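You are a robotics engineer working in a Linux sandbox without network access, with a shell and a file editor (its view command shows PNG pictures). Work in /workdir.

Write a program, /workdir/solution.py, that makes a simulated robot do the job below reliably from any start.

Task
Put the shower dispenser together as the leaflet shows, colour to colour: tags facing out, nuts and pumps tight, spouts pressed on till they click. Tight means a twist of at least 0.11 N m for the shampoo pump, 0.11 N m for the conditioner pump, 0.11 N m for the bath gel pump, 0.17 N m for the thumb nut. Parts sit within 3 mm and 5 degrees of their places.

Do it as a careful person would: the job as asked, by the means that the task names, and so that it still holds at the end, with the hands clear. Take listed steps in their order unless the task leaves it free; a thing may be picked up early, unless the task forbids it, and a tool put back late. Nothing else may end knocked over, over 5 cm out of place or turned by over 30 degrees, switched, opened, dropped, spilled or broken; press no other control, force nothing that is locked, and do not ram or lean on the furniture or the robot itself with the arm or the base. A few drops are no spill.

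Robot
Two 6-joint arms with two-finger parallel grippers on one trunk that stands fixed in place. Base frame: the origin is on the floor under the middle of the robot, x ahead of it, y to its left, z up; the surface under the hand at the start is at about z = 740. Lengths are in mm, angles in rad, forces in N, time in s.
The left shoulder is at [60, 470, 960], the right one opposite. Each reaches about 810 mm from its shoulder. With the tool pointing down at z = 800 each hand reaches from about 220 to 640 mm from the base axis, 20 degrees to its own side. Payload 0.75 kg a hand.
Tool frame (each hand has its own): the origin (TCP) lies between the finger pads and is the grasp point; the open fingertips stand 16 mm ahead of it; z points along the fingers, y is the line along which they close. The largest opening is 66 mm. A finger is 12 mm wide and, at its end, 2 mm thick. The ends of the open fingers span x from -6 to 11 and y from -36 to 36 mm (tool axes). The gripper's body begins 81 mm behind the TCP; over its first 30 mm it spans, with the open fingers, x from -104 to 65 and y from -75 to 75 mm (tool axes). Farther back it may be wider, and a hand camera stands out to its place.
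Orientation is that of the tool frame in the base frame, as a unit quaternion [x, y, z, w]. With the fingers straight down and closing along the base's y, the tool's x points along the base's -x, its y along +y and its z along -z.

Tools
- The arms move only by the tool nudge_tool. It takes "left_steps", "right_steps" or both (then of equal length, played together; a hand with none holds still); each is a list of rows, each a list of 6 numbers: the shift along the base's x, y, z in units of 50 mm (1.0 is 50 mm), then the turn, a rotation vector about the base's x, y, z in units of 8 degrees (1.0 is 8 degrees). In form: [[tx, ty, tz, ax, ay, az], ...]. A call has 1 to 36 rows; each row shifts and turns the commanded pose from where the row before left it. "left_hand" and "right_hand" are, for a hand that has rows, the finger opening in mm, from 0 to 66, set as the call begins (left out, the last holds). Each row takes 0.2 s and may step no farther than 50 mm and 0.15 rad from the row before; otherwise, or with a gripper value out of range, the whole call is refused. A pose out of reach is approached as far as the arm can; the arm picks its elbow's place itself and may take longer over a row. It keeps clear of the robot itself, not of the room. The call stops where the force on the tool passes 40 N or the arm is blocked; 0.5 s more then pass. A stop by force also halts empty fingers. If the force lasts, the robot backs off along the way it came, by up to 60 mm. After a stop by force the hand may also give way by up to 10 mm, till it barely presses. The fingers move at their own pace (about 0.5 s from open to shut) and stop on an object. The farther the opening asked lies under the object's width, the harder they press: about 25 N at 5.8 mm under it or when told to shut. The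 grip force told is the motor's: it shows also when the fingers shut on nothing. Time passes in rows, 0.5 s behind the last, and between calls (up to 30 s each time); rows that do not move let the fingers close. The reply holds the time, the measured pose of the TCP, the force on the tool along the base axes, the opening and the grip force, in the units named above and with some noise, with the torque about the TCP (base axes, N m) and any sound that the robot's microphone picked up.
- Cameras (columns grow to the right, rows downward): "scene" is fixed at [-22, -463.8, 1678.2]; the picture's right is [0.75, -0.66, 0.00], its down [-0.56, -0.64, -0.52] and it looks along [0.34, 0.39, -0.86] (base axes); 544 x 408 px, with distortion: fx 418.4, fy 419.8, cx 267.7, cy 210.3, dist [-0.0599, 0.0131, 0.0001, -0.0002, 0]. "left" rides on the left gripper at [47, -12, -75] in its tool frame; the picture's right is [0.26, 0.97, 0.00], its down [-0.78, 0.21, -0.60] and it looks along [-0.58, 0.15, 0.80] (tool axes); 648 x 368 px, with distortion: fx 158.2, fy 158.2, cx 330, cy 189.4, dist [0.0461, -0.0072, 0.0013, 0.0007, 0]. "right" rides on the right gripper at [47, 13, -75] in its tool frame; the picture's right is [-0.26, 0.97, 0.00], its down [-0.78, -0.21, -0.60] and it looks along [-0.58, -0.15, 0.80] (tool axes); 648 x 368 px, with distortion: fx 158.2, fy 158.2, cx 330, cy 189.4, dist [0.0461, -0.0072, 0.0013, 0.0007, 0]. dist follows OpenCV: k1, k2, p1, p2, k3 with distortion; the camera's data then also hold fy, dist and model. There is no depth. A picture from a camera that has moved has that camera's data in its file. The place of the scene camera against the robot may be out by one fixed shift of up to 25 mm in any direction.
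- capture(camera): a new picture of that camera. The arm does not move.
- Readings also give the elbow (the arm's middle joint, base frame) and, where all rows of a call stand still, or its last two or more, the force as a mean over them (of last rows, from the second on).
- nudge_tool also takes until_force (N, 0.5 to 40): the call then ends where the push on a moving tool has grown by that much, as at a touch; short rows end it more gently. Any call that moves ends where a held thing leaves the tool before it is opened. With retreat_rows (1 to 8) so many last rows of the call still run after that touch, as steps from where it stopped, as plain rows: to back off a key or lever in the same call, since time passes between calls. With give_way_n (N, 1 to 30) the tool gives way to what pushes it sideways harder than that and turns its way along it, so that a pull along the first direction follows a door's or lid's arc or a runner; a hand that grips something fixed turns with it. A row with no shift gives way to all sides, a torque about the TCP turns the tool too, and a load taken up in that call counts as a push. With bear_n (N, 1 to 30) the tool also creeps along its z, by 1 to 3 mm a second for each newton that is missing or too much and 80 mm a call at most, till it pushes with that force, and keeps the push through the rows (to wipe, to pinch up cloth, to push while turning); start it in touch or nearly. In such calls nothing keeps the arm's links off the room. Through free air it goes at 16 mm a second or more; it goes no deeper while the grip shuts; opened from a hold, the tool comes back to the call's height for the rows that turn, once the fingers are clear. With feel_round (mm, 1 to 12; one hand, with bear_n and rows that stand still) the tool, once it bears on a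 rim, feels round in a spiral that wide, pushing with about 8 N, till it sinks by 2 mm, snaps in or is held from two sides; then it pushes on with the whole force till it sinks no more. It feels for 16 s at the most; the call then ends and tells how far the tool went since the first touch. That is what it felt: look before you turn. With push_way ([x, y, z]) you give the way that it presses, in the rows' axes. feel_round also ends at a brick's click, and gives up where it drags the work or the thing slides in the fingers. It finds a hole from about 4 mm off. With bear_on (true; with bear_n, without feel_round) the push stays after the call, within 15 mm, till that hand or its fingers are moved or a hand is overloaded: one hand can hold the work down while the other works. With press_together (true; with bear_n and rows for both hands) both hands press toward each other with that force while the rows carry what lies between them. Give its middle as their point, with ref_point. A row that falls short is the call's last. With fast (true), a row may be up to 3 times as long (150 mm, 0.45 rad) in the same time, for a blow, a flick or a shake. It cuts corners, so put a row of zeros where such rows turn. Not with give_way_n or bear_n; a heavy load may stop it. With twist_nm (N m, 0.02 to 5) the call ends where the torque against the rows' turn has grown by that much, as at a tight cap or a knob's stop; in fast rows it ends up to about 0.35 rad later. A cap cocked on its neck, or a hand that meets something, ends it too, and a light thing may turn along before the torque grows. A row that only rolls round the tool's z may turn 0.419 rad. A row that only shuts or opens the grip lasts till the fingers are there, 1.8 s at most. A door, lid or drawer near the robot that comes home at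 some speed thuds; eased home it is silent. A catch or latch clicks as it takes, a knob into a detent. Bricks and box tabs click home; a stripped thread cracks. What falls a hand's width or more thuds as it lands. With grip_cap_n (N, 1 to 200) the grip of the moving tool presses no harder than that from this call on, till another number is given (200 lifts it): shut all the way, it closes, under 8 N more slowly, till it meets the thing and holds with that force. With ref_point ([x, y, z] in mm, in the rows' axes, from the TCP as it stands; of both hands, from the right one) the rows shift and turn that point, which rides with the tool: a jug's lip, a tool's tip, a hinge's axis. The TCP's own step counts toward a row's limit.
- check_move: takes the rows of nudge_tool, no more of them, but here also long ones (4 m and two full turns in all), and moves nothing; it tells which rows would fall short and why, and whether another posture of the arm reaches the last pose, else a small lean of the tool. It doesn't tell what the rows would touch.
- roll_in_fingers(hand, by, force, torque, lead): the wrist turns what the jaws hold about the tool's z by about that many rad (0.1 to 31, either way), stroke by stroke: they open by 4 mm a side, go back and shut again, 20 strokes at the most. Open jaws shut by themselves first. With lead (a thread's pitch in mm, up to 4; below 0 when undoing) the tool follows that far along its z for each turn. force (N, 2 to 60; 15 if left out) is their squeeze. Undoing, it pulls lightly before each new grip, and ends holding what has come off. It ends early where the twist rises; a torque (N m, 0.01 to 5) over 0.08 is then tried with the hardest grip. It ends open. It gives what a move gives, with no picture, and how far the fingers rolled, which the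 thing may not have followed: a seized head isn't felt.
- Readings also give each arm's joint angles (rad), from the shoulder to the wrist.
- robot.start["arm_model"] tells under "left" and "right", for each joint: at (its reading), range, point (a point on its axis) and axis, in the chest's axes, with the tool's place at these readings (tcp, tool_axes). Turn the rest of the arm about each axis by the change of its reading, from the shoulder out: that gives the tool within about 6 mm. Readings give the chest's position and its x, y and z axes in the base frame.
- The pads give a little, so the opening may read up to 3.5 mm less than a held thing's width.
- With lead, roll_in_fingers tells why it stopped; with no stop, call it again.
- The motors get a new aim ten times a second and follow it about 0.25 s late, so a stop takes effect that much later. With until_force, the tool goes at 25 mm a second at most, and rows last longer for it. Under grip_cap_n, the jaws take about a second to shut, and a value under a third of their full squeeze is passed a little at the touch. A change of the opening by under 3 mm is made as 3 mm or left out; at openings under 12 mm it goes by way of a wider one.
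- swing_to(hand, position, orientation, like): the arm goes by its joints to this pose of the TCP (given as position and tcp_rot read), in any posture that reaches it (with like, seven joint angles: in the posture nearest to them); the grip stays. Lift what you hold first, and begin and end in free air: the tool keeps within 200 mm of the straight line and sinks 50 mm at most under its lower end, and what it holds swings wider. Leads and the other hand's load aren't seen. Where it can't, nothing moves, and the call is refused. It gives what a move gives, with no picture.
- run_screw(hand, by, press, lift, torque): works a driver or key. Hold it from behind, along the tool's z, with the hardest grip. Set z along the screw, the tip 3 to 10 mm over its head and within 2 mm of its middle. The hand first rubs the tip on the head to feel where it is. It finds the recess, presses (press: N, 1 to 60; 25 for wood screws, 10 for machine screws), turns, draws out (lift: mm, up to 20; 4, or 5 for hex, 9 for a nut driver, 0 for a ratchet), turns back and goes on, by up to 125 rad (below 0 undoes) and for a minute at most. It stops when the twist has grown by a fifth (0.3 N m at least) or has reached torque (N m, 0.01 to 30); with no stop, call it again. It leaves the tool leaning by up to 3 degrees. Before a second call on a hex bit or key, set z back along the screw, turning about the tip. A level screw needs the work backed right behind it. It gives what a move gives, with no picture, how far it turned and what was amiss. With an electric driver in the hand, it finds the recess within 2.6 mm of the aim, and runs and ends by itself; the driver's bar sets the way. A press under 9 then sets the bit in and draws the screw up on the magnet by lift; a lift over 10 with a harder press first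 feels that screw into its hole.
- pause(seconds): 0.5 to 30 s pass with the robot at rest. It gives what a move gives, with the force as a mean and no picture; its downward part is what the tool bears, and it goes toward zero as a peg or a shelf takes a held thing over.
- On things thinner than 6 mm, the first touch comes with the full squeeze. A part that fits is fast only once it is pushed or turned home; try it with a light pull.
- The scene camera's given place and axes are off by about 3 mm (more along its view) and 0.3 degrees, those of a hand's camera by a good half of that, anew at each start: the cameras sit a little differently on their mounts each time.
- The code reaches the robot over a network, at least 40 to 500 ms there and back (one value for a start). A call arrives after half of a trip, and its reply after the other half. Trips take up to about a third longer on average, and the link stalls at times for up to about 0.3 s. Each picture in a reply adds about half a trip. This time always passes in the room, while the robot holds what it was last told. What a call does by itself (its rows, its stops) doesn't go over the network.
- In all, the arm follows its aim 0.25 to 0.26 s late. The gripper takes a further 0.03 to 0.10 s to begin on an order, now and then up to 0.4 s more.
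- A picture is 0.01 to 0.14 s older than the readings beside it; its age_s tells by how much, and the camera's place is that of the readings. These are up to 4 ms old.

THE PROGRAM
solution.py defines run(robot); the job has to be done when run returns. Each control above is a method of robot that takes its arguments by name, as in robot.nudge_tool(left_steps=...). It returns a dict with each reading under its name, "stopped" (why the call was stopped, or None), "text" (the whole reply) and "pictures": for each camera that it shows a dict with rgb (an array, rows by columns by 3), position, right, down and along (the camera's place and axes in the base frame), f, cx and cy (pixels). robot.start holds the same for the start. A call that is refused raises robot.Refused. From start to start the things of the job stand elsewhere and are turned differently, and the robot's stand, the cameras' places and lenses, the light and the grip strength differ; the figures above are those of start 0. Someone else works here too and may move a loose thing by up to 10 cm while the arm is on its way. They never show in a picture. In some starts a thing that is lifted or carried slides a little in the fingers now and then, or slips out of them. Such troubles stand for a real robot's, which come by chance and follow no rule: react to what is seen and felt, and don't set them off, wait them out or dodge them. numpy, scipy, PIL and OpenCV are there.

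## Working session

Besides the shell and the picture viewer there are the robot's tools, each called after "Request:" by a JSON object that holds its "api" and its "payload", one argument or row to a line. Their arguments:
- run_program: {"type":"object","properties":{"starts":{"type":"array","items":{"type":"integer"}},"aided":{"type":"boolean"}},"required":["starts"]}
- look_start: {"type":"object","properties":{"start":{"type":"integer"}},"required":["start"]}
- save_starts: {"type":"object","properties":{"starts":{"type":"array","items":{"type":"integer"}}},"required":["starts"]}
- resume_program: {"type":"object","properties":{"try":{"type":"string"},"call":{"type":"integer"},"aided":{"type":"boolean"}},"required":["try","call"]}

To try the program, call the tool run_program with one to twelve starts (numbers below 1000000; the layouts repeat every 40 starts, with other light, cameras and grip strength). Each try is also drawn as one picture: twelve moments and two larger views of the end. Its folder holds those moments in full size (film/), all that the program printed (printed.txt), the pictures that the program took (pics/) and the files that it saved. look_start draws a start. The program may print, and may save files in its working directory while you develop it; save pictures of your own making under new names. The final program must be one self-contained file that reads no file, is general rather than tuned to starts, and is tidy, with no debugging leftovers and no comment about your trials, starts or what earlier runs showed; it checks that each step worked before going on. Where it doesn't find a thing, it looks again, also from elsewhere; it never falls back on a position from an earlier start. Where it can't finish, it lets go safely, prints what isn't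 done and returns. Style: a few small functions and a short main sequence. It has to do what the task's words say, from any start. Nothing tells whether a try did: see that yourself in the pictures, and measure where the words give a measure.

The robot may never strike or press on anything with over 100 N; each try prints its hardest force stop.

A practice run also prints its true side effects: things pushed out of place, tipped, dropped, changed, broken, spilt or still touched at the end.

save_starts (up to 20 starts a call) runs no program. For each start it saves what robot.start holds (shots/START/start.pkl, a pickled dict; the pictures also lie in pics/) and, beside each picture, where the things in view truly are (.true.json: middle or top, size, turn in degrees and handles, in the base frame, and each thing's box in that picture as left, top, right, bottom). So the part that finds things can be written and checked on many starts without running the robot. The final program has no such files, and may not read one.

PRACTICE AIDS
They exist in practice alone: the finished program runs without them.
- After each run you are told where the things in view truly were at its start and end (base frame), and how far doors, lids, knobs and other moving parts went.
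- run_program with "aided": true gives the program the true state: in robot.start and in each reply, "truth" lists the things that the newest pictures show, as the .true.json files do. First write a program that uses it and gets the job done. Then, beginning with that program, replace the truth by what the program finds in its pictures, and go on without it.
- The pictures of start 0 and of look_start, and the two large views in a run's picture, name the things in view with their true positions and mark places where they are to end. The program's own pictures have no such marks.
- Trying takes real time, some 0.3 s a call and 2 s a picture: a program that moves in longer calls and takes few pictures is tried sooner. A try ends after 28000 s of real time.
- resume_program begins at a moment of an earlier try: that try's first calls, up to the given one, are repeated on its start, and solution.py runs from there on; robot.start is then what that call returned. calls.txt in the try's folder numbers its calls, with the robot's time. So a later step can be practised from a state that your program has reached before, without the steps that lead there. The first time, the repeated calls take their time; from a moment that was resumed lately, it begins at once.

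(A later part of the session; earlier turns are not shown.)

View /tmp/m286.png

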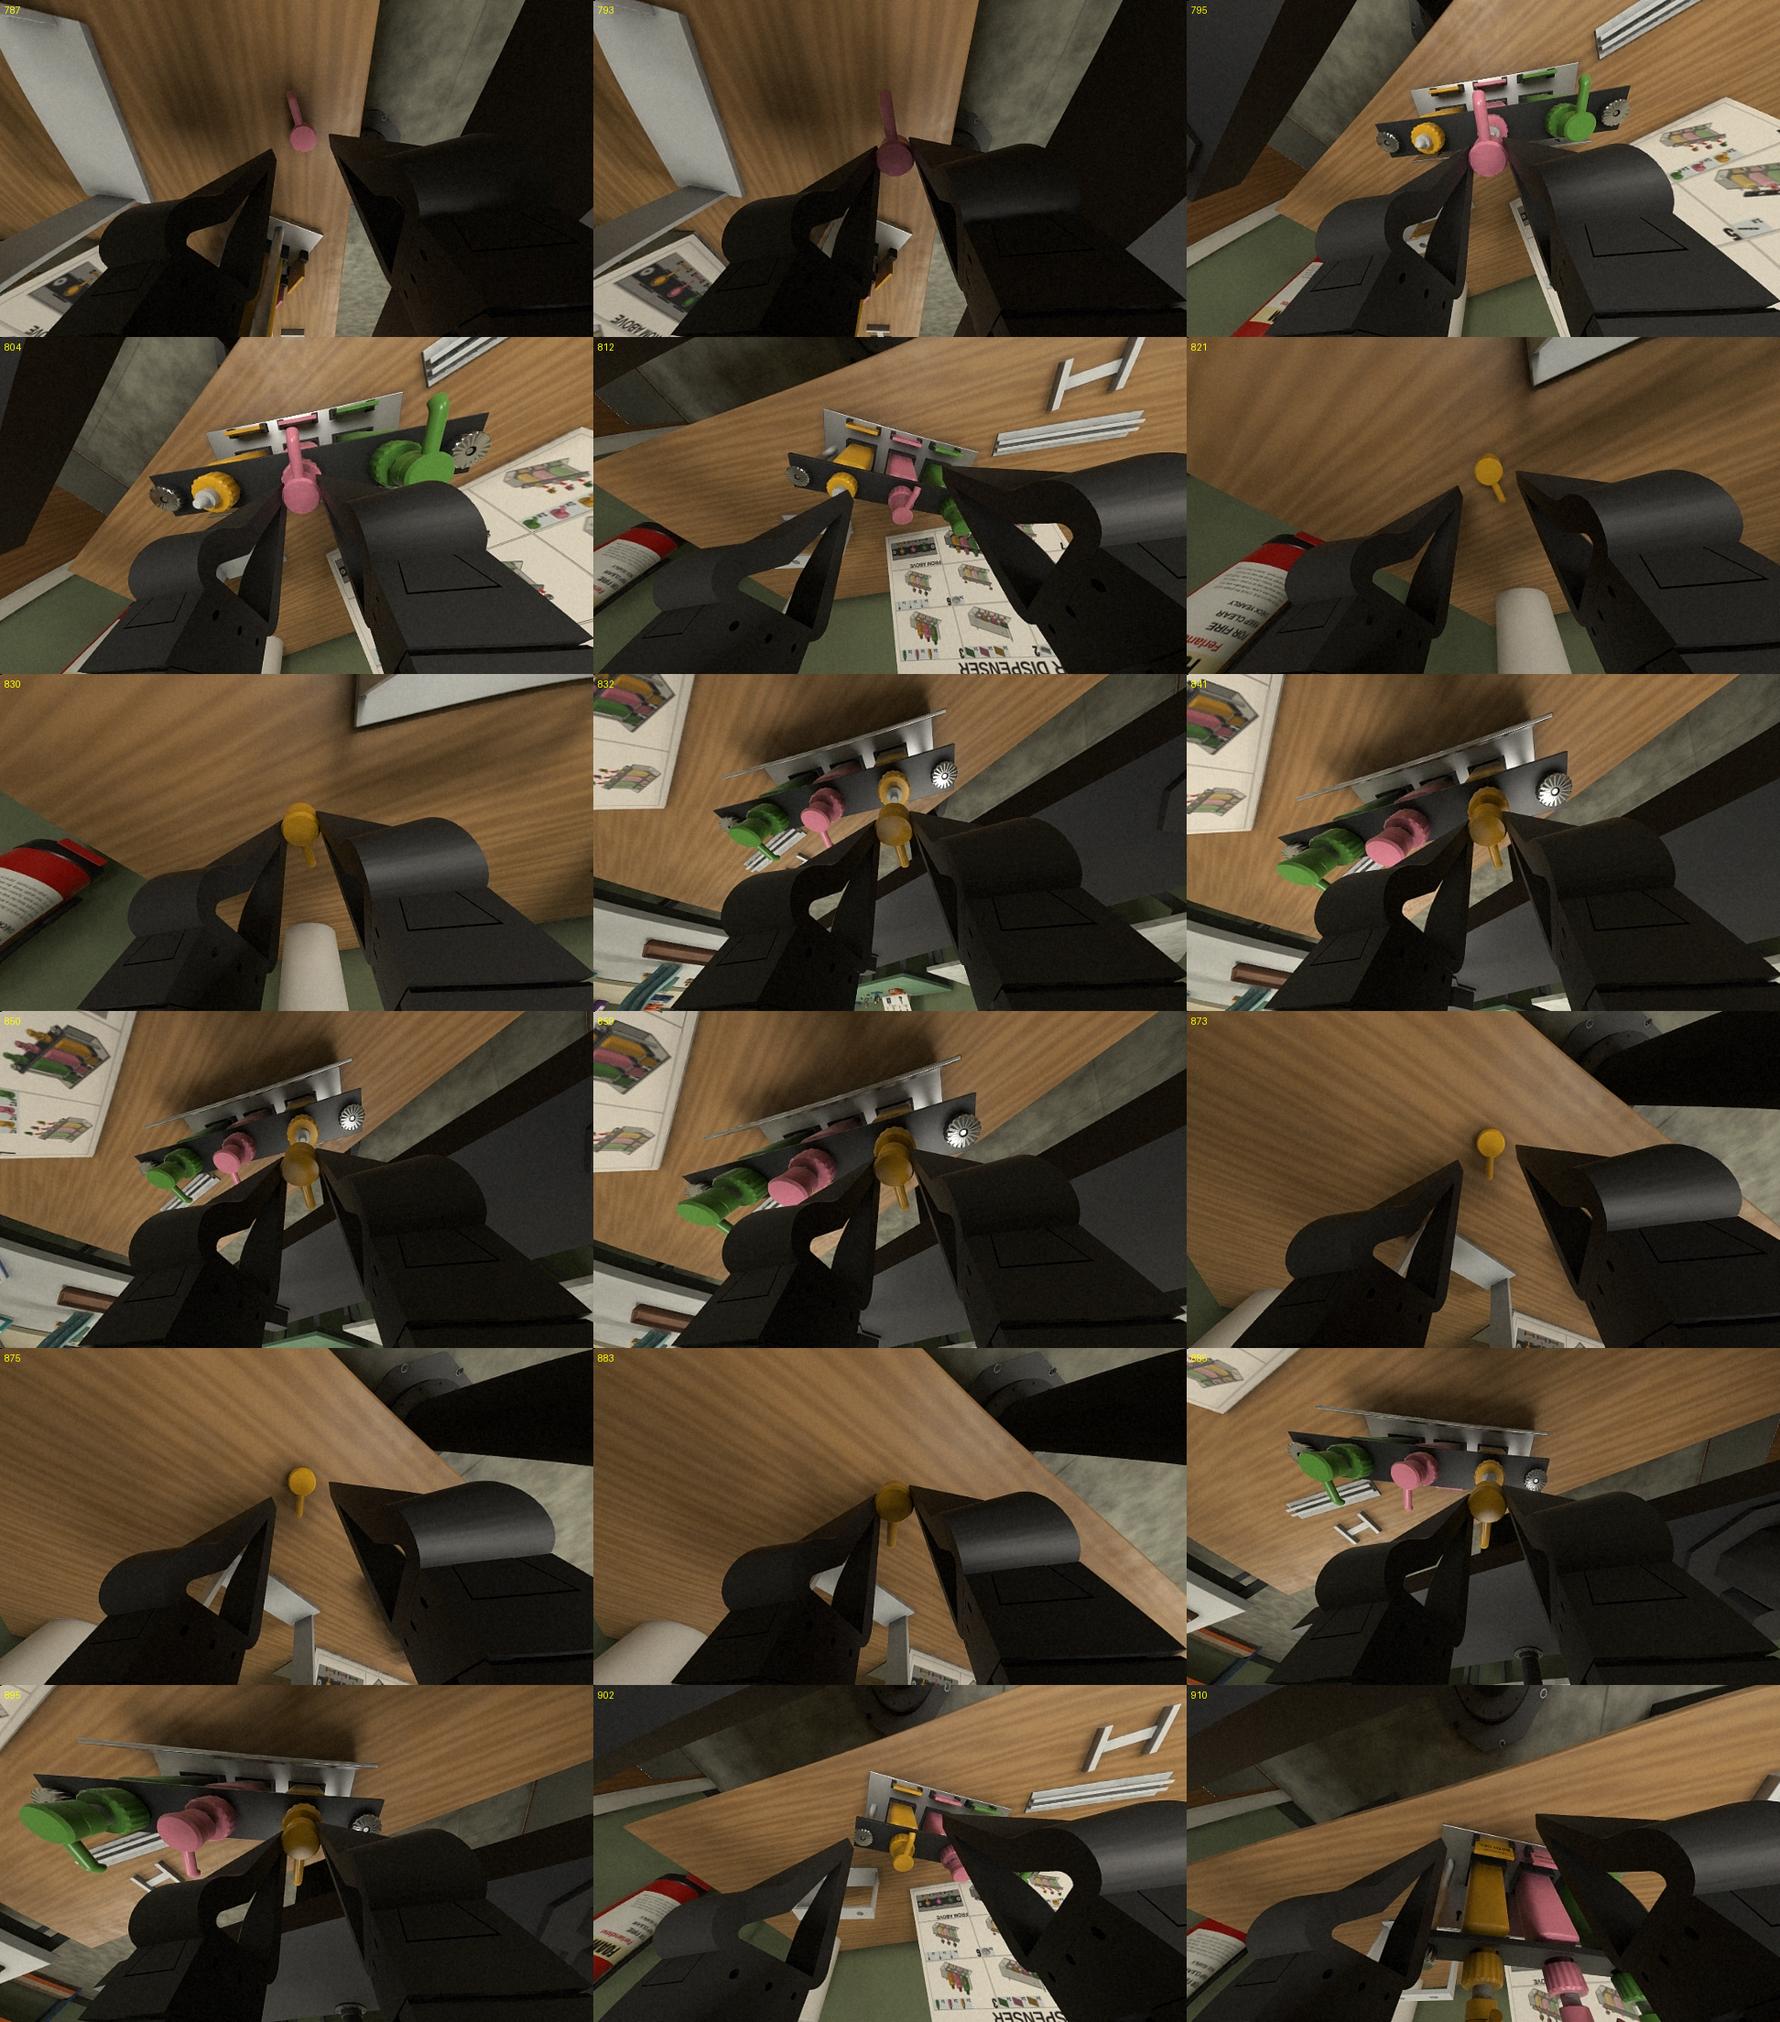

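```bash
cd /workdir; for d in runs/05[0-8]_*; do grep -h "spout angle" $d/printed.txt $d/*.log $d/notes.txt 2>/dev/null | sed "s|^|$d |"; done | cut -c1-170 | tail -150
```

```text
runs/050_start120 [651 t1205 p115] spout angle 1.03 TRUE [ 0.5 -0.2  0. ] yaw 3 tilt 0
runs/050_start120 [689 t1270 p122] spout angle -2.21 TRUE [-0.7  0.4  0. ] yaw -1 tilt 0
runs/050_start120 [715 t1320 p127] spout angle -0.43 TRUE [-0.2 -0.6  0. ] yaw -1 tilt 0
runs/050_start121 [718 t1307 p118] spout angle 2.29 TRUE [0.1 0.3 0. ] yaw 1 tilt 0
runs/050_start121 [753 t1379 p123] spout angle -0.89 TRUE [-0.9 -0.   0. ] yaw -3 tilt 0
runs/050_start121 [776 t1414 p128] spout angle 0.49 TRUE [0.1 0.7 0. ] yaw -2 tilt 0
runs/050_start122 [777 t1740 p137] spout angle -0.13 TRUE [0.  0.6 0. ] yaw 2 tilt 0
runs/050_start122 [812 t1830 p142] spout angle -1.82 TRUE [-0.6  0.7  0. ] yaw -2 tilt 0
runs/050_start122 [841 t1882 p147] spout angle 0.50 TRUE [ 0.1 -0.8  0. ] yaw 1 tilt 0
runs/050_start123 [605 t1092 p108] spout angle -3.20 TRUE [-0.5 -0.1  0. ] yaw -1 tilt 0
runs/050_start123 [617 t1112 p109] spout angle -0.38 TRUE [-0.5 -0.1  0. ] yaw 0 tilt 0
runs/050_start123 [655 t1200 p117] spout angle -1.37 TRUE [-0.4  0.   0. ] yaw -1 tilt 0
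runs/050_start123 [684 t1250 p122] spout angle -0.15 TRUE [-0.3  0.1  0. ] yaw 0 tilt 0
runs/050_start124 [718 t1305 p120] spout angle -1.26 TRUE [ 0.4 -0.9  0. ] yaw 2 tilt 0
runs/050_start124 [748 t1371 p125] spout angle 0.05 TRUE [0.4 0.  0. ] yaw 1 tilt 0
runs/050_start124 [781 t1438 p130] spout angle -3.59 TRUE [ 0.5 -0.1  0. ] yaw 1 tilt 0
runs/050_start124 [793 t1460 p131] spout angle 2.23 TRUE [ 1.5 -0.   0. ] yaw 4 tilt 0
runs/050_start150 [713 t1487 p119] spout angle 0.07 TRUE [0.3 0.  0. ] yaw 1 tilt 0
runs/050_start150 [744 t1543 p124] spout angle 1.10 TRUE [1.3 0.5 0. ] yaw 1 tilt 0
runs/050_start150 [772 t1588 p129] spout angle -1.24 TRUE [0.1 0.7 0. ] yaw -1 tilt 0
runs/050_start151 [873 t1877 p127] spout angle 2.70 TRUE [0.4 0.9 0. ] yaw 3 tilt 0
runs/050_start151 [906 t1954 p132] spout angle -1.70 TRUE [0.1 1.5 0. ] yaw 1 tilt 0
runs/050_start151 [941 t2037 p137] spout angle 1.40 TRUE [1.6 0.3 0. ] yaw 2 tilt 0
runs/050_start154 [1195 t2353 p210] spout angle -0.78 TRUE [ 0.6 -0.7  0. ] yaw 1 tilt 0
runs/050_start154 [1223 t2401 p215] spout angle -3.39 TRUE [-0.7 -0.   0. ] yaw -2 tilt 0
runs/050_start154 [1235 t2423 p216] spout angle 1.41 TRUE [0.5 0.7 0. ] yaw 0 tilt 0
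runs/050_start154 [1266 t2477 p221] spout angle 1.28 TRUE [-0.2 -0.7  0. ] yaw 2 tilt 0
runs/050_start158 [814 t1767 p126] spout angle 0.25 TRUE [0.4 0.4 0. ] yaw 2 tilt 0
runs/050_start158 [845 t1839 p131] spout angle -2.72 TRUE [-1.1  0.5  0. ] yaw -3 tilt 0
runs/050_start158 [881 t1920 p136] spout angle -2.05 TRUE [-0.7  1.   0. ] yaw -2 tilt 0
runs/050_start189 [778 t1482 p126] spout angle -2.78 TRUE [-1.1  1.4  0. ] yaw 0 tilt 0
runs/050_start189 [811 t1544 p131] spout angle -1.01 TRUE [-0.6  0.7  0. ] yaw 0 tilt 0
runs/050_start189 [840 t1597 p136] spout angle -0.32 TRUE [-0.1  0.1  0. ] yaw 0 tilt 0
runs/053_start125 [1685 t2867 p478] spout angle -3.59 TRUE [-0.7  0.   0. ] yaw -2 tilt 0
runs/053_start125 [1713 t2910 p484] spout angle -1.43 TRUE [-0.5  0.9  0. ] yaw -1 tilt 0
runs/053_start125 [1747 t2969 p489] spout angle -1.72 TRUE [-0.6 -0.   0. ] yaw 0 tilt 0
runs/053_start126 [1136 t2303 p235] spout angle -1.70 TRUE [-0.1 -0.2  0. ] yaw -1 tilt 0
runs/053_start126 [1184 t2379 p244] spout angle -0.90 TRUE [-0.2 -0.4  0. ] yaw 0 tilt 0
runs/053_start128 [1574 t2870 p436] spout angle -2.73 TRUE [-0.  -0.5  0. ] yaw -1 tilt 0
runs/053_start128 [1606 t2935 p441] spout angle 0.02 TRUE [ 0.3 -0.1  0. ] yaw 0 tilt 0
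runs/053_start128 [1659 t3030 p450] spout angle -2.02 TRUE [-0.4  0.5  0. ] yaw -1 tilt 0
runs/053_start129 [937 t1765 p177] spout angle 0.47 TRUE [ 0.2 -0.5  0. ] yaw -1 tilt 0
runs/053_start129 [961 t1797 p182] spout angle 1.07 TRUE [-0.2 -0.8  0. ] yaw 0 tilt 0
runs/054_start131 [976 t2031 p197] spout angle -0.51 TRUE [0.8 0.3 0. ] yaw 1 tilt 0
runs/054_start131 [1006 t2095 p202] spout angle -1.74 TRUE [ 0.3 -0.2  0. ] yaw -1 tilt 0
runs/054_start131 [1036 t2156 p207] spout angle -1.67 TRUE [0.  0.2 0. ] yaw -1 tilt 0
runs/054_start132 [732 t1406 p123] spout angle -1.25 TRUE [-1. -1.  0.] yaw -2 tilt 0
runs/054_start132 [756 t1448 p128] spout angle 1.15 TRUE [-0.3 -0.5  0. ] yaw 1 tilt 0
runs/054_start132 [789 t1516 p133] spout angle 3.60 TRUE [-0.3  0.7  0. ] yaw 1 tilt 0
runs/054_start133 [876 t1726 p136] spout angle -2.10 TRUE [-1.1  0.   0. ] yaw -3 tilt 0
runs/054_start133 [928 t1821 p144] spout angle 1.98 TRUE [ 0.9 -0.3  0. ] yaw 3 tilt 0
runs/054_start133 [955 t1881 p149] spout angle -0.21 TRUE [0.9 0.3 0. ] yaw 0 tilt 0
runs/054_start134 [667 t1301 p117] spout angle -4.11 TRUE [ 0.4 -0.1  0. ] yaw -2 tilt 0
runs/054_start134 [710 t1380 p124] spout angle 0.02 TRUE [1.  0.1 0. ] yaw 1 tilt 0
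runs/054_start134 [737 t1435 p129] spout angle -0.54 TRUE [0.5 0.1 0. ] yaw 0 tilt 0
runs/054_start135 [685 t1443 p121] spout angle -0.56 TRUE [-0.6  0.4  0. ] yaw 1 tilt 0
runs/054_start135 [733 t1525 p128] spout angle -0.22 TRUE [-0.3 -0.1  0. ] yaw 0 tilt 0
runs/054_start135 [764 t1590 p133] spout angle 0.48 TRUE [-0.1  0.5  0. ] yaw 1 tilt 0
runs/054_start136 [769 t1446 p139] spout angle -1.01 TRUE [ 1.  -0.1  0. ] yaw 1 tilt 0
runs/054_start136 [795 t1498 p144] spout angle -1.18 TRUE [-0.3  0.4  0. ] yaw 0 tilt 0
runs/054_start136 [820 t1537 p149] spout angle 0.00 TRUE [0.3 1.6 0. ] yaw 1 tilt 0
runs/054_start137 [632 t1276 p113] spout angle -1.25 TRUE [ 0.1 -0.3  0. ] yaw -1 tilt 0
runs/054_start137 [658 t1332 p118] spout angle -1.54 TRUE [0.1 1.  0. ] yaw -1 tilt 0
runs/054_start137 [683 t1383 p123] spout angle -2.71 TRUE [0.1 0.3 0. ] yaw -2 tilt 0
runs/054_start138 [755 t1338 p126] spout angle 0.02 TRUE [ 0.8 -0.5  0. ] yaw 2 tilt 0
runs/054_start138 [798 t1413 p133] spout angle 0.55 TRUE [-0.3 -0.1  0. ] yaw 1 tilt 0
runs/054_start138 [834 t1478 p138] spout angle 1.61 TRUE [-0.3  0.2  0. ] yaw 2 tilt 0
runs/054_start139 [755 t1331 p124] spout angle -5.04 TRUE [-1.1  0.7  0. ] yaw -4 tilt 0
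runs/054_start139 [764 t1343 p125] spout angle -0.49 TRUE [-0.3  1.3  0. ] yaw -2 tilt 0
runs/054_start139 [810 t1419 p132] spout angle -0.79 TRUE [-0.7 -0.6  0. ] yaw -1 tilt 0
runs/054_start139 [855 t1500 p139] spout angle -0.34 TRUE [ 0.1 -0.5  0. ] yaw -2 tilt 0
runs/054_start140 [667 t1233 p118] spout angle 1.83 TRUE [0.8 0.3 0. ] yaw 3 tilt 0
runs/054_start140 [719 t1347 p124] spout angle 2.84 TRUE [ 0.1 -0.1  0. ] yaw 4 tilt 0
runs/054_start140 [750 t1401 p129] spout angle -0.37 TRUE [-0.6 -0.4  0. ] yaw 1 tilt 0
runs/054_start194 [863 t1623 p155] spout angle 3.52 TRUE [ 0.8 -0.7  0. ] yaw 0 tilt 0
runs/054_start194 [885 t1662 p160] spout angle 0.15 TRUE [-0.1  0.   0. ] yaw -2 tilt 0
runs/054_start194 [910 t1697 p166] spout angle -0.00 TRUE [-0.1 -0.3  0. ] yaw 2 tilt 0
runs/054_start198 [691 t1502 p125] spout angle 1.34 TRUE [ 0.9 -0.   0. ] yaw 2 tilt 0
runs/054_start198 [748 t1614 p133] spout angle -1.19 TRUE [-0.1  0.1  0. ] yaw 0 tilt 0
runs/054_start198 [788 t1716 p138] spout angle -1.33 TRUE [0.2 0.7 0. ] yaw -1 tilt 0
runs/055_start138 [883 t1608 p8] spout angle 1.18 TRUE [-0.1  1.2  0. ] yaw 1 tilt 0
runs/056_start205 [699 t1318 p120] spout angle 0.26 TRUE [0.2 0.4 0. ] yaw 0 tilt 0
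runs/056_start205 [727 t1368 p125] spout angle 0.29 TRUE [1.3 0.  0. ] yaw 0 tilt 0
runs/056_start205 [754 t1413 p130] spout angle -0.69 TRUE [ 0.3 -0.4  0. ] yaw -1 tilt 0
runs/056_start207 [1250 t3330 p358] spout angle -0.51 TRUE [0.9 0.3 0. ] yaw 1 tilt 0
runs/056_start207 [1277 t3381 p363] spout angle -4.75 TRUE [-1.1  1.   0. ] yaw -5 tilt 0
runs/056_start207 [1290 t3399 p364] spout angle -3.95 TRUE [-0.1  0.   0. ] yaw -3 tilt 0
runs/056_start207 [1322 t3460 p369] spout angle 0.00 TRUE [-0.1  0.7  0. ] yaw 1 tilt 0
runs/056_start208 [636 t1410 p119] spout angle 0.00 TRUE [-0.4  1.1  0. ] yaw 1 tilt 0
runs/056_start208 [670 t1479 p124] spout angle 0.85 TRUE [ 0.  -0.1  0. ] yaw 1 tilt 0
runs/056_start208 [706 t1574 p129] spout angle 0.65 TRUE [-0.4 -0.1  0. ] yaw 1 tilt 0
runs/056_start209 [720 t1362 p122] spout angle 2.55 TRUE [-0.3  1.2  0. ] yaw 2 tilt 0
runs/056_start209 [747 t1407 p127] spout angle 0.43 TRUE [0.6 0.  0. ] yaw 3 tilt 0
runs/056_start209 [771 t1449 p132] spout angle -0.41 TRUE [-0.6 -0.3  0. ] yaw -1 tilt 0
runs/056_start210 [659 t1219 p116] spout angle 0.90 TRUE [-0.1  0.3  0. ] yaw 2 tilt 0
runs/056_start210 [690 t1284 p121] spout angle 2.32 TRUE [-0.2 -1.   0. ] yaw 3 tilt 0
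runs/056_start210 [721 t1340 p127] spout angle -0.18 TRUE [-0.1 -0.3  0. ] yaw 1 tilt 0
runs/056_start221 [627 t1146 p113] spout angle 0.11 TRUE [ 0.5 -0.   0. ] yaw 2 tilt 0
runs/056_start221 [656 t1201 p118] spout angle -0.91 TRUE [ 0.2 -0.4  0. ] yaw 0 tilt 0
runs/056_start221 [688 t1249 p123] spout angle 0.26 TRUE [-0.1  0.1  0. ] yaw 1 tilt 0
runs/056_start224 [850 t1667 p137] spout angle -1.64 TRUE [-0.2 -0.4  0. ] yaw 0 tilt 0
runs/056_start224 [882 t1732 p142] spout angle -2.53 TRUE [-1.  -0.5  0. ] yaw -3 tilt 0
runs/056_start224 [964 t1894 p163] spout angle 0.49 TRUE [ 0.4 -1.   0. ] yaw 1 tilt 0
runs/056_start225 [715 t1292 p123] spout angle -4.60 TRUE [-0.7  0.1  0. ] yaw -1 tilt 0
runs/056_start225 [725 t1304 p124] spout angle 0.26 TRUE [0.3 0.2 0. ] yaw 2 tilt 0
runs/056_start225 [774 t1396 p131] spout angle -4.75 TRUE [-0.9  0.8  0. ] yaw -3 tilt 0
runs/056_start225 [785 t1415 p132] spout angle -0.83 TRUE [ 0.3 -0.1  0. ] yaw 0 tilt 0
runs/056_start225 [848 t1544 p140] spout angle -2.97 TRUE [0.1 0.7 0. ] yaw -2 tilt 0
runs/056_start226 [839 t1652 p131] spout angle 0.45 TRUE [ 0.5 -0.1  0. ] yaw 1 tilt 0
runs/056_start226 [887 t1754 p138] spout angle -0.36 TRUE [ 0.5 -1.   0. ] yaw 0 tilt 0
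runs/056_start226 [938 t1857 p146] spout angle -2.82 TRUE [ 0.4 -0.9  0. ] yaw -1 tilt 0
runs/056_start228 [623 t1138 p108] spout angle -4.51 TRUE [-0.  -0.5  0. ] yaw -3 tilt 0
runs/056_start228 [636 t1154 p109] spout angle -2.45 TRUE [-0.  -0.5  0. ] yaw -1 tilt 0
runs/056_start228 [665 t1196 p114] spout angle -0.82 TRUE [ 0.3 -0.1  0. ] yaw -1 tilt 0
runs/056_start228 [696 t1243 p120] spout angle -1.30 TRUE [0.6 0.4 0. ] yaw -1 tilt 0
runs/058_start240 [688 t1298 p117] spout angle 0.04 TRUE [1.3 0.4 0. ] yaw 4 tilt 0
runs/058_start240 [754 t1411 p129] spout angle -4.28 TRUE [-0.1 -0.4  0. ] yaw -1 tilt 0
runs/058_start240 [765 t1434 p130] spout angle 0.03 TRUE [ 0.4 -1.3  0. ] yaw 2 tilt 0
runs/058_start240 [800 t1504 p136] spout angle 1.77 TRUE [0.  0.8 0. ] yaw 3 tilt 0
runs/058_start241 [708 t1320 p121] spout angle 2.40 TRUE [ 0.3 -0.4  0. ] yaw 0 tilt 0
runs/058_start241 [745 t1392 p126] spout angle 0.87 TRUE [-0.7 -0.   0. ] yaw -2 tilt 0
runs/058_start241 [773 t1437 p131] spout angle -1.71 TRUE [-0.8  0.4  0. ] yaw -2 tilt 0
runs/058_start262 [705 t1343 p125] spout angle -0.20 TRUE [0.2 0.4 0. ] yaw 1 tilt 0
runs/058_start262 [765 t1471 p135] spout angle 2.31 TRUE [1.2 1.  0. ] yaw 3 tilt 0
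runs/058_start262 [801 t1533 p141] spout angle 1.21 TRUE [0.3 0.6 0. ] yaw 3 tilt 0
runs/058_start264 [673 t1342 p120] spout angle 0.24 TRUE [ 1.1 -0.3  0. ] yaw 2 tilt 0
runs/058_start264 [706 t1405 p125] spout angle -0.70 TRUE [0.1 0.  0. ] yaw 0 tilt 0
runs/058_start264 [727 t1439 p130] spout angle -1.57 TRUE [0.1 0.3 0. ] yaw -2 tilt 0
runs/058_start267 [819 t2002 p122] spout angle -0.35 TRUE [-0.4  1.   0. ] yaw 0 tilt 0
runs/058_start267 [847 t2053 p127] spout angle 0.27 TRUE [-0.5  0.2  0. ] yaw 1 tilt 0
runs/058_start267 [891 t2144 p136] spout angle -0.32 TRUE [-0.1  0.2  0. ] yaw -1 tilt 0
runs/058_start269 [776 t1450 p125] spout angle -3.63 TRUE [-1.1  1.4  0. ] yaw -2 tilt 0
runs/058_start269 [822 t1522 p132] spout angle -2.70 TRUE [-0.6  0.7  0. ] yaw -2 tilt 0
runs/058_start269 [849 t1573 p137] spout angle -3.10 TRUE [-0.1  0.1  0. ] yaw -2 tilt 0
runs/058_start270 [697 t1285 p123] spout angle 1.09 TRUE [0.7 0.5 0. ] yaw 1 tilt 0
runs/058_start270 [724 t1324 p128] spout angle -1.99 TRUE [ 0.3 -0.1  0. ] yaw -3 tilt 0
runs/058_start270 [750 t1359 p133] spout angle 0.60 TRUE [ 0.8 -0.1  0. ] yaw 0 tilt 0
runs/058_start272 [729 t1606 p130] spout angle -0.81 TRUE [-0.7  0.4  0. ] yaw -3 tilt 0
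runs/058_start272 [750 t1646 p135] spout angle -0.52 TRUE [ 0.1 -0.1  0. ] yaw 0 tilt 0
runs/058_start272 [775 t1691 p140] spout angle 0.37 TRUE [-1.1 -0.8  0. ] yaw 0 tilt 0
runs/058_start273 [783 t1500 p138] spout angle 0.05 TRUE [ 1.4 -0.3  0. ] yaw 3 tilt 0
runs/058_start273 [830 t1596 p145] spout angle -1.37 TRUE [ 0.1 -0.1  0. ] yaw 0 tilt 0
runs/058_start273 [873 t1679 p152] spout angle -1.22 TRUE [-0.2  0.3  0. ] yaw 0 tilt 0
runs/058_start275 [663 t1263 p118] spout angle 1.01 TRUE [ 0.5 -0.8  0. ] yaw 1 tilt 0
runs/058_start275 [699 t1340 p123] spout angle 0.62 TRUE [-0.2 -1.2  0. ] yaw 0 tilt 0
runs/058_start275 [732 t1414 p128] spout angle -0.97 TRUE [-1.  -0.2  0. ] yaw -1 tilt 0
runs/058_start276 [672 t1176 p114] spout angle -1.23 TRUE [0. 1. 0.] yaw 1 tilt 0
runs/058_start276 [698 t1219 p119] spout angle -0.18 TRUE [-0.  0.  0.] yaw -1 tilt 0
runs/058_start276 [728 t1268 p124] spout angle 0.00 TRUE [ 0. -0.  0.] yaw 0 tilt 0
```

```bash
cd /workdir/src; sed -n 1,202p c_vision.py; ls
```

```text
from b_models import *  # DEV

# ---------------------------------------------------------------- fitting shapes to pictures


class Picture:
    """One picture, with the camera's pose as it was given and the things known to stand in the way."""

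    def __init__(self, data):
        self.rgb = np.ascontiguousarray(data["rgb"], np.uint8)
        self.size = np.array(self.rgb.shape[1::-1])
        self.focal = np.array([data["f"], data.get("fy", data["f"])])
        self.centre = np.array([data["cx"], data["cy"]]) - 0.5
        self.dist = np.array(data.get("dist", np.zeros(5)), float)
        u, _, v = np.linalg.svd(np.array([data["right"], data["down"], data["along"]], float).T)
        self.given = shift(*data["position"])
        self.given[:3, :3] = u @ v
        self.screens = []

    def pixels(self, points):
        """Where points of the camera's frame show."""
        z = np.maximum(points[..., 2], 1e-3)
        x, y = points[..., 0] / z, points[..., 1] / z
        r = np.minimum(x * x + y * y, 6.5)
        k1, k2, p1, p2 = self.dist[:4]
        g = 1 + k1 * r + k2 * r * r
        xy = np.stack([x * g + 2 * p1 * x * y + p2 * (r + 2 * x * x), y * g + p1 * (r + 2 * y * y) + 2 * p2 * x * y], -1)
        return np.clip(xy * self.focal + self.centre, -9e3, 9e3)

    def rays(self, pixels):
        xy = ((np.asarray(pixels, float) - self.centre) / self.focal).reshape(-1, 1, 2)
        xy = cv2.undistortPointsIter(xy, np.eye(3), self.dist, None, None, (3, 30, 1e-8))[:, 0]
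        return unit(np.c_[xy, np.ones(len(xy))])

    def shows(self, points, screens=None, border=3):
        """Which points of the camera's frame are in the picture and not hidden."""
        uv = self.pixels(points)
        ok = (points[:, 2] > 10) & np.all((uv > border) & (uv < self.size - 1 - border), 1)
        reach, rays = norm(points, axis=1), unit(points)
        for model, pose in self.screens if screens is None else screens:
            near = ok & (norm(np.cross(rays, apply(pose, model.centre)), axis=1) < model.radius)
            if near.any():
                ok[near] = model.cast(inv(pose)[:3, 3], rays[near] @ pose[:3, :3])[0] > reach[near] - 1
        return ok


@lru_cache(4)
def smoothed(picture):
    """The picture a little blurred: as it is, and in linear light."""
    levels = np.linspace(0, 1, 256, dtype=np.float32)
    return [cv2.GaussianBlur(cv2.LUT(picture.rgb, 255 * levels ** power), (0, 0), 0.6) for power in (1, 2.2)]


def sample(image, pixels):
    return cv2.remap(image, pixels.astype(np.float32), None, cv2.INTER_LINEAR, borderMode=cv2.BORDER_REPLICATE)


def ramp(values, none, full):
    return np.clip((values - none) / (full - none), 0, 1)


HUE = {"green": (-0.7, 1.6, -0.9), "pink": (0.7, -1.6, 0.9), "yellow": (0.2, 0.75, -2.7)}


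def likeness(colours, material):
    """For rows of colours taken across an edge: a number that falls where the material ends."""
    r, g, b = np.moveaxis(colours, -1, 0)
    light = r + g + b + 15
    level = light.mean(-1, keepdims=True)
    if material == "black":
        return -light / level
    if material == "white":
        return 3 * b / level
    if material == "bright":
        return -np.cumsum(norm(np.diff(colours, axis=-2, prepend=colours[..., :1, :]), axis=-1), -1) / level
    if material == "pink":
        return 2 * (r + b - 2 * g) / light + 0.15 * ramp(r, 215, 250) * ramp(np.minimum(r, b) - g, 0, 6)
    return {"green": 2 * (g - r), "yellow": r + g - 2 * b}.get(material, 3 * (b - r)) / light


def visible_outline(picture, model, pose, screens=None):
    """Outline of a model at `pose` in the camera's frame: its points, pixels, normals and materials."""
    i, out, material = model.outline(inv(pose)[:3, 3])
    points, out = apply(pose, model.points[i]), out @ pose[:3, :3].T
    uv = picture.pixels(points)
    along = unit(picture.pixels(points + model.tangent[i] @ pose[:3, :3].T * 0.1) - uv)
    normal = along[:, ::-1] * [1, -1]
    normal *= np.sign(np.sum(normal * (picture.pixels(points + out * 0.1) - uv), 1))[:, None]
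    keep = np.unique(np.c_[(uv / 1.5).round(), normal.round()], axis=0, return_index=True)[1]
    aside = out * norm(points, axis=1)[:, None] * 2 / picture.focal[0]
    for s in (-1, 1):
        keep = keep[picture.shows((points + s * aside)[keep], screens)]
    return model.points[i[keep]], uv[keep], normal[keep], material[keep]


def nearest_edges(picture, uv, normal, material, reach):
    """Along each normal: how far off the best edge of that material lies, and how sure it is (0 to 1)."""
    steps = np.arange(-reach - 1.5, reach + 1.6, 0.5)
    line = uv[:, None] + normal[:, None] * steps[:, None]
    beside = (normal[:, ::-1] * [0.8, -0.8])[:, None]
    soft, linear = (sum(sample(image, line + s * beside) for s in (-1, 0, 1)) / 3 for image in smoothed(picture))
    like = np.zeros(soft.shape[:2])
    for m in set(material):
        like[material == m] = likeness(soft[material == m], m)
        if m in HUE:
            linear[material == m] += (linear[material == m] @ HUE[m])[..., None] * HUE[m]
    slope = norm(linear[:, 1:-3] - linear[:, 3:-1] + linear[:, :-4] - linear[:, 4:], axis=2)
    peak = (slope[:, 1:-1] >= slope[:, :-2]) & (slope[:, 1:-1] > slope[:, 2:])
    steps = steps[3:-3]
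    score = np.where(peak, np.minimum(like[:, 1:-5] - like[:, 5:-1], 0.6), 0) * np.exp(-0.5 * (steps / reach) ** 2)
    row, best = np.arange(len(uv)), score.argmax(1)
    a, b, c = (slope[row, best + k] for k in range(3))
    offset = steps[best] + np.clip(0.25 * (a - c) / np.minimum(a - 2 * b + c, -1e-6), -0.25, 0.25)
    return offset, np.clip((score[row, best] - 0.04) / 0.12, 0, 1)


class Fit:
    """The pose that lays a model's outline on the edges of one or more views.

    A view is (picture, pose of the reference frame in the camera's, screens); `spread` is how far
    the guess may be off along and about the axes of the frame `about`, by default its own.
    """

    def __init__(self, views, model, guess, spread, reaches=(6, 4, 3, 2), about=None):
        self.pose, self.share, self.count, self.information = guess, 0.0, 0, np.zeros((6, 6))
        about = guess if about is None else about
        inner, x, prior = inv(about) @ guess, np.zeros(6), np.diag(1 / np.square(spread))
        for reach in reaches:
            pairs, sure = [], []
            for picture, frame, screens in views:
                points, uv, normal, material = visible_outline(picture, model, frame @ about @ pose_of(x) @ inner, screens)
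                if len(uv):
                    offset, weight = nearest_edges(picture, uv, normal, material, reach)
                    pairs.append((picture, frame @ about, apply(inner, points), uv + normal * offset[:, None], normal))
                    sure.extend(weight)
            self.shown = len(sure)
            if len(sure) < 8:
                return
            for softness in (0.5, 0.35, 0.25):
                miss = self.misses(pairs, x + np.eye(7, 6) * 1e-4)
                miss, slopes = miss[6], (miss[:6] - miss[6]) / 1e-4
                weight = np.array(sure) / (1 + (miss / (reach * softness)) ** 2) * 2 / reach ** 2
                information = slopes * weight @ slopes.T
                x -= np.linalg.solve(information + prior, slopes @ (weight * miss) + prior @ x)
        hit = (np.array(sure) > 0) & (abs(self.misses(pairs, [x])[0]) < 1.2)
        self.pose, self.share, self.count, self.information = about @ pose_of(x) @ inner, hit.mean(), hit.sum(), information

    def worth(self):
        return self.count / (self.shown + 20)

    @staticmethod
    def misses(pairs, sixes):
        steps = np.array([pose_of(x) for x in sixes])
        out = []
        for picture, frame, points, edge, normal in pairs:
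            poses = (frame @ steps).transpose(0, 2, 1)
            out.append(np.sum((picture.pixels(points @ poses[:, :3, :3] + poses[:, 3:, :3]) - edge) * normal, -1))
        return np.hstack(out)


def fit_on_table(views, thing, guess, off):
    """Fit a resting thing that may be `off` mm from the guess."""
    spread = [off, off, 1.5, thing.rock, thing.rock, off / thing.model.radius]
    fit = Fit(views, thing.looks(guess), guess, spread, (7, 5, 4, 3, 2), shift(*guess[:3, 3]))
    fit.pose = thing.turned_like(fit.pose, guess)
    return fit


def grounded(thing, pose, others):
    """The pose of a resting part, lifted onto the base of the holder or of a stand if it lies over one."""
    middle = apply(pose, thing.model.pieces[0][1].mean(0))
    for other in others if thing.place is not None else ():
        *size, height = other.solids[0][1::2]
        if isinstance(other, (Holder, TagStand, PumpStand)) and np.all(abs(apply(inv(other.pose), middle)[:2]) < size):
            return shift(z=TABLE + height - thing.bottom(pose)) @ pose
    return pose


def contrast(picture, model, poses):
    """For some poses in the camera's frame, all near the first: how well the outline lies on changes of colour."""
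    points, _, normal, material = visible_outline(picture, model, poses[0])
    if not len(points):
        return np.zeros(len(poses))
    poses = np.transpose(poses, (0, 2, 1))
    uv = picture.pixels(points @ poses[:, :3, :3] + poses[:, 3:, :3])
    colours = np.stack([sample(smoothed(picture)[0], uv + step * normal) for step in (-3, -1, 1)], -2)
    change = np.tanh(4 * norm(np.diff(np.log(colours + 10), axis=-2), axis=-1))
    if material[0] in HUE:
        inside = likeness(colours, material[0])[..., 0]
        change[..., 1] *= ramp(inside / max(0.05, np.percentile(inside[0], 75)), 0.1, 0.4)
    return (change @ [-0.2, 1]).mean(1)


def colour_across(picture, model, pose, screens, reach):
    """How strong the colour of a part is that many pixels inside its outline, and outside."""
    _, uv, normal, _ = visible_outline(picture, model, pose, screens)
    if len(uv) < 20:
        return np.zeros((2, 1))
    colours = sample(smoothed(picture)[0], uv[:, None] + normal[:, None] * [[-reach], [reach]])
    return (likeness(colours, model.material[0]) * colours.sum(-1)).T


__pycache__
a_kin.py
b_models.py
build.py
c_vision.py
cfg.json
ch.py
chk.py
ck.py
crop.py
d_arm.py
data.py
dev_wrapper.py
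dry.py
e.py
e_plan.py
ed.py
exp.py
f_bench.py
fake.py
final.py
g_job.py
gr.py
gr2.py
hook1.py
hook2.py
hook3.py
hook4.py
hook5.py
hook6.py
ins.py
mid.py
mkfound.py
notes.py
nt.sh
ov.py
par.sh
pp.py
py.py
raw.py
replay.py
show.py
slips.py
sm.py
stock.py
sy.py
t.py
t_arr.py
t_cm.py
t_dr.py
t_dr2.py
t_edge.py
t_ga.py
t_gr.py
t_gr2.py
t_gr3.py
t_gr4.py
t_hu.py
t_ink.py
t_ink2.py
t_k.py
t_k2.py
t_lag.py
t_lm.py
t_lo.py
t_nc.py
t_nut.py
t_nw.py
t_plan.py
t_pr.py
t_pu.py
t_rim.py
t_rk.py
t_rp.py
t_scan.py
t_shape.py
t_sp.py
t_sp2.py
t_sp3.py
t_st.py
t_tag.py
t_tl.py
t_tl2.py
t_tl3.py
t_top.py
t_ts.py
t_ts2.py
t_ts3.py
t_ts4.py
t_tt.py
t_vr.py
tk.py
top.py
tp.sh
tpr.sh
tr.py
why.py
```

```bash
cd /workdir/src; cat f_bench.py; cat ../runs/059_start286/pics/812_right.json; ls ../runs/059_start286/pics | grep -v png | tail -3; ls ../runs/059_start286/film
```

```text
from e_plan import *  # DEV

# ---------------------------------------------------------------- what is where

PRODUCT = {"green": "shampoo", "pink": "conditioner", "yellow": "bath gel"}
MIDDLE_OF_TABLE, NEAR_SIDE = (180, 750, -400, 400), (100, 450, -600, 600)
HOLDER_VIEWS = ((50, 15, 0, 0), (30, 10, 55, 0), (90, 30, 45, 45), (70, 30, 0, 0), (30, 10, -55, 0), (90, 30, -45, -45))
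TABLE_VIEWS = ((270, 130), (420, 130), (560, 150), (570, 450), (420, 450), (260, 450))


class Bench:
    """The two arms and all that is known of the things on the table."""

    def __init__(self, robot):
        def three(kind, y, z):
            return [kind(f"{PRODUCT[colour]} {kind.__name__.lower()}", shift(x, y, z), colour) for colour, x in BAY.items()]
        self.robot, self.calibration, self.waiting, self.edge, self.trouble = robot, Calibration(), [], 0.0, None
        self.arms = [Arm(robot, side, self.calibration) for side in SHOULDER]
        self.holder, self.plate = Holder("holder", np.eye(4)), Plate("lock plate", shift(0, ROW, 121.5))
        self.stand, self.plate_rest = PumpStand("pump stand"), PlateRest("plate rest")
        tags, refills, pumps, spouts = three(Tag, CLIP, 8), three(Refill, ROW, 8), three(Pump, ROW, 132), three(Spout, ROW, 158)
        nuts = [Nut("thumb nut", shift(x, ROW, 127.5)) for x in (-POST, POST)]
        self.steps = [tags, refills, [self.plate], nuts, pumps, spouts]
        self.things = [self.holder, Leaflet("leaflet"), Roll("roll"), self.stand, self.plate, self.plate_rest,
                       TagStand("tag stand"), *refills, *pumps, *spouts, *tags, *nuts]

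    def known(self, *but):
        """The things whose poses are known; those that sit on the holder go with it."""
        for thing in self.things:
            if thing.seat is not None:
                thing.pose = self.calibration.holder() @ thing.seat
        return [thing for thing in self.things if thing.pose is not None and thing not in but]

    def built(self):
        return self.holder, *(thing for thing in self.things if thing.done)

    def room(self, *but):
        return Room([(thing, thing.pose) for thing in self.known(*but)], self.edge)

    def loose_parts(self):
        return [thing for thing in self.known() if thing.place is not None and thing.seat is None]

    def view(self, picture, *but):
        """A picture as a view of the base frame, with all that may hide a thing in it."""
        frame = inv(self.calibration.camera(picture))
        return picture, frame, picture.screens + [(thing.model, frame @ thing.pose) for thing in self.known(*but)]


def move(bench, arm, q, opening=None):
    """Take an arm, with what it holds, to some joint readings. The fingers move on the way if they have room for it."""
    room, wanted = bench.room(), opening if opening and arm.held is None else arm.opening
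    widths = sorted({wanted, arm.opening}, key=lambda width: -min(8, room.clearance(arm, arm.q, width)) - 2 * (width == wanted))
    for tries, width in product((0, 2000), widths) if q is not None else ():
        path = route(room, arm, arm.q, q, width, arm.held, arm.in_hand, tries)
        if path:
            arm.parked = False
            arm.follow(path, opening=None if width == arm.opening else width)
            if width != wanted:
                arm.jaws(wanted)
            return
    raise Trouble(f"the {arm.side} arm finds no clear way")


def park(bench, but=None):
    for arm in bench.arms:
        if not arm.parked and arm is not but:
            move(bench, arm, home(arm))
            arm.parked = True


def travel(bench, arm, q, opening=None):
    """Move an arm once the other has made way."""
    park(bench, arm)
    move(bench, arm, q, opening)


def bearing(arm, point):
    return np.arctan2(*(point[:2] - SHOULDER[arm.side][:2])[::-1])


def look_from(bench, places, opening=14):
    """A picture from the first of some (arm, tool pose) that can be got to: a list of one, or of none."""
    room = bench.room()
    for arm, tool in places:
        q = arm.joints(tool, [0.1, 0.1, 0.1, 0.1, 0.15, 0.1])
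        if q is not None and room.clearance(arm, q, opening) > 15 and route(room, arm, arm.q, q, opening, arm.held, arm.in_hand):
            travel(bench, arm, q, opening)
            return [arm.look()]
    return []


def stances(arm, spot, yaw, lean=0, aside=0.0):
    """Poses of a hand at a spot, leaning out more and more."""
    return [(arm, shift(*spot) @ tool_down(yaw, lean * DEG, bearing(arm, spot) + aside)) for lean in range(lean, 66, 8)]


def look_at(bench, point, normal):
    """A close picture of a point, from the side that a normal tells, with nothing in between."""
    places = [(arm, shift(*point) @ tool_down(yaw * DEG, lean * DEG, bearing(arm, point)) @ shift(0.66 * far, 0, -far))
              for arm, far, yaw, lean in product(bench.arms, (65, 110, 170), range(0, 360, 20), (0, 15, 30, 45, 60))]
    sights = np.array([apply(tool, arm.mount[:3, 3]) - point for arm, tool in places])
    costs = norm(sights, axis=1) / 40 - 12 * np.minimum(unit(sights) @ normal, 0.65) + sights[:, 0] / 200
    costs += [leaning(tool) + arm.parked + norm(point - SHOULDER[arm.side]) / 100 for arm, tool in places]
    for thing in bench.known():
        depth, _ = thing.model.cast(apply(inv(thing.pose), point), unit(sights) @ thing.pose[:3, :3])
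        costs += 8 * (depth > 30) * (depth < norm(sights, axis=1))
    return look_from(bench, [places[k] for k in np.argsort(costs)], 66)


@lru_cache(1)
def joined(things):
    """One model of the holder and the parts on it."""
    return Model([(material, apply(thing.place, corners)) for thing in things for material, corners in thing.model.pieces], 2.5)


def fit_holder(bench, view, guesses, reaches=(10, 8, 6, 4, 3, 2)):
    """The holder's pose in the camera's frame, from the best of some guesses in the base frame."""
    picture, frame, screens = view
    fits = [Fit([(picture, np.eye(4), screens)], joined(bench.built()), frame @ guess, [10] * 3 + [0.06] * 3, reaches) for guess in guesses]
    return max(fits, key=Fit.worth)


def sight_holder(bench, picture, camera):
    """Where one picture shows the holder: a list of one pose, or of none.

    It looks much the same one bay to either side, so that is tried too.
    """
    found, view = Finder([picture], [camera], MIDDLE_OF_TABLE).scan(bench.holder, np.eye(4), 2), (picture, inv(camera), None)
    guesses = [pose @ spin @ shift(y=y) for (_, pose), spin, y in product(found, spins(2), (-12, 0, 12))]
    if bench.holder.seat is not None:
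        guesses += [bench.calibration.holder() @ shift(x, y) for x, y in product((-22, 0, 22), repeat=2)]
    fit = fit_holder(bench, view, guesses)
    fit = fit_holder(bench, view, [camera @ fit.pose @ shift(x) for x in BAY.values()])
    note('sight holder', fit.share, fit.count, six_of(camera @ fit.pose) / UNITS)  # DEV
    return [camera @ fit.pose] if fit.share > 0.6 and fit.count > 80 else []


def watch_holder(bench, picture, anywhere=False):
    """Refine the calibration by a picture of the holder. Tells whether it was there; None if too little of it is in view."""
    calibration, view = bench.calibration, bench.view(picture, *bench.built())
    guesses = sight_holder(bench, picture, calibration.camera(picture)) if anywhere else [calibration.holder()]
    if not guesses:
        return False
    fit = fit_holder(bench, view, guesses, (6, 4, 3, 2))
    if fit.share < 0.68:
        wide = fit_holder(bench, view, guesses + [guesses[0] @ shift(*12 * spin[:2, 0]) for spin in spins(4)])
        fit = wide if wide.worth() > max(0.48, fit.worth() + 0.1) else fit
    if fit.worth() < 0.4:
        note('holder unseen', fit.share, fit.count, fit.shown)  # DEV
        return False if fit.shown > 100 and fit.share < 0.33 else None
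    calibration.loosen_joints(picture.arm.side)
    calibration.learn(lambda x: inv(calibration.camera(picture, x)) @ calibration.holder(x), fit)
    return True


def find_holder_again(bench):
    """Look where the holder has got to."""
    for normal in (UP, *-np.eye(3)[:2], np.eye(3)[1]):
        for picture in look_at(bench, apply(bench.calibration.holder(), (0, -40, 130)), normal):
            bench.calibration.loosen_holder(20)
            if watch_holder(bench, picture, True) or watch_holder(bench, picture):
                return
    raise Trouble("the holder is not to be seen")


def check_holder(bench, picture, crept=0.5):
    before = bench.calibration.holder()
    bench.calibration.loosen_holder(crept)
    if watch_holder(bench, picture) is False or norm(gap(before, bench.calibration.holder())[:2]) > 15:
        raise Moved("the holder is not where it was")


def watch_fingers(bench, picture):
    """Refine the camera's place on the hand by how it shows the fingers."""
    def expected(x=None):
        return inv(bench.calibration.mount(picture.arm, x))
    model = picture.screens[0][0]
    bench.calibration.learn(expected, Fit([(picture, np.eye(4), [])], model, expected(), [1.5] * 3 + [0.003] * 3, (10, 6, 4, 3, 2)))
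    picture.screens = [(model, expected())]


def calibrate(bench, arm):
    """Look at the holder from several sides, to learn where the hand truly is."""
    good = 0
    for back, lean, yaw, aside in HOLDER_VIEWS * 2:
        centre = bench.calibration.holder()[:3, 3]
        way, beyond = bearing(arm, centre), max(0, norm((centre - SHOULDER[arm.side])[:2]) - 670)
        spot = centre + apply(turn(2, way) @ shift(-beyond) @ turn(2, aside * DEG), (-back, 0, 200))
        for picture in look_from(bench, stances(arm, spot, way + yaw * DEG, lean, aside * DEG), 66 if good % 3 else 30):
            watch_fingers(bench, picture)
            good += bool(good and watch_holder(bench, picture) or watch_holder(bench, picture, True))
        if good == len(HOLDER_VIEWS):
            return
    if good < 3:
        raise Trouble(f"the {arm.side} camera does not show the holder")


def table_views(bench, arm):
    out = np.sign(SHOULDER[arm.side][1])
    for x, y in TABLE_VIEWS:
        yield from look_from(bench, stances(arm, np.array([x, y * out, 980]), -15 * DEG * out))


def find_holder(bench, picture):
    """Find roughly where the holder stands, by the scene camera's picture or else by the hands' cameras."""
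    for view in chain([picture], *(table_views(bench, arm) for arm in bench.arms)):
        for pose in sight_holder(bench, view, view.given):
            bench.holder.seat = np.eye(4)
            return bench.calibration.loosen_holder(30, pose)
    raise Trouble("the holder is not to be seen")


def borne(bench, thing, pose):
    """Whether the table or something on it would bear a thing at a pose."""
    height = thing.bottom(pose) - TABLE
    return abs(height) < 7 or height > 0 and bench.room().distance(load_points(thing, shift(z=-12) @ pose)).min() < 10


def find_things(bench, pictures, things, area):
    """Look for some things in pictures: first the plain cases, lying the usual way, then the others."""
    area = np.clip(area, (100, 150, -680, -630), (900, 950, 630, 680))
    finder = Finder(pictures, [bench.calibration.camera(picture) for picture in pictures], area)
    for thing in bench.known():
        finder.rule_out(thing)
    for (least, ways), thing in product([(0.62, 1), (0.7, None), (0.44, None), (0.25, None)][:4 if len(pictures) > 2 else 2], things):
        if thing.pose is None and least == 0.44 and thing.last_seen is not None and thing.model.material[0] in BAY:
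            thing.pose = next((pose for pose in finder.find_propped(thing, bench.known()) if borne(bench, thing, pose)), None)
        if thing.pose is None:
            thing.pose = finder.find(thing, thing.rests[:ways], bench.known(), least)
            if thing.pose is not None:
                note('found', thing.name, finder.last, six_of(thing.pose) / UNITS)  # DEV
                finder.rule_out(thing)


def take_stock(bench):
    """Look over the whole table for everything that is not on the holder."""
    pictures = [picture for arm in bench.arms[::-1] for picture in table_views(bench, arm)]
    loose = [thing for thing in bench.things if thing.seat is None and thing is not bench.plate_rest]
    for thing in loose:
        thing.pose = thing.pose if isinstance(thing, Fixture) else None
    bench.edge = Finder(pictures, list(map(bench.calibration.camera, pictures)), NEAR_SIDE).table_edge()
    note('edge', bench.edge)  # DEV
    find_things(bench, pictures, loose, (bench.edge - 15, 920, -635, 650))
    if bench.stand.first_pose is None:
        bench.stand.first_pose = bench.stand.pose


def get_bearings(bench):
    park(bench)
    find_holder(bench, Picture(bench.robot.capture(camera="scene")["pictures"]["scene"]))
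    for arm in bench.arms:
        calibrate(bench, arm)
    take_stock(bench)
    if bench.plate.pose is not None:
        bench.plate_rest.pose = bench.plate.pose @ inv(Plate.rests[0])
{"position": [295.0, -33.0, 1042.1], "right": [0.2344, 0.972, -0.0147], "down": [0.7679, -0.1759, 0.6159], "along": [0.596, -0.1556, -0.7877], "f": 158.2, "cx": 330.0, "cy": 189.4, "fy": 158.2, "dist": [0.0461, -0.0072, 0.0013, 0.0007, 0], "model": "radial", "age_s": 0.04}905_left.json
907_left.json
910_right.json
00_0s.png
01_43s.png
02_81s.png
03_165s.png
04_264s.png
05_407s.png
06_568s.png
07_787s.png
08_973s.png
09_1205s.png
10_1407s.png
11_1689s.png
```

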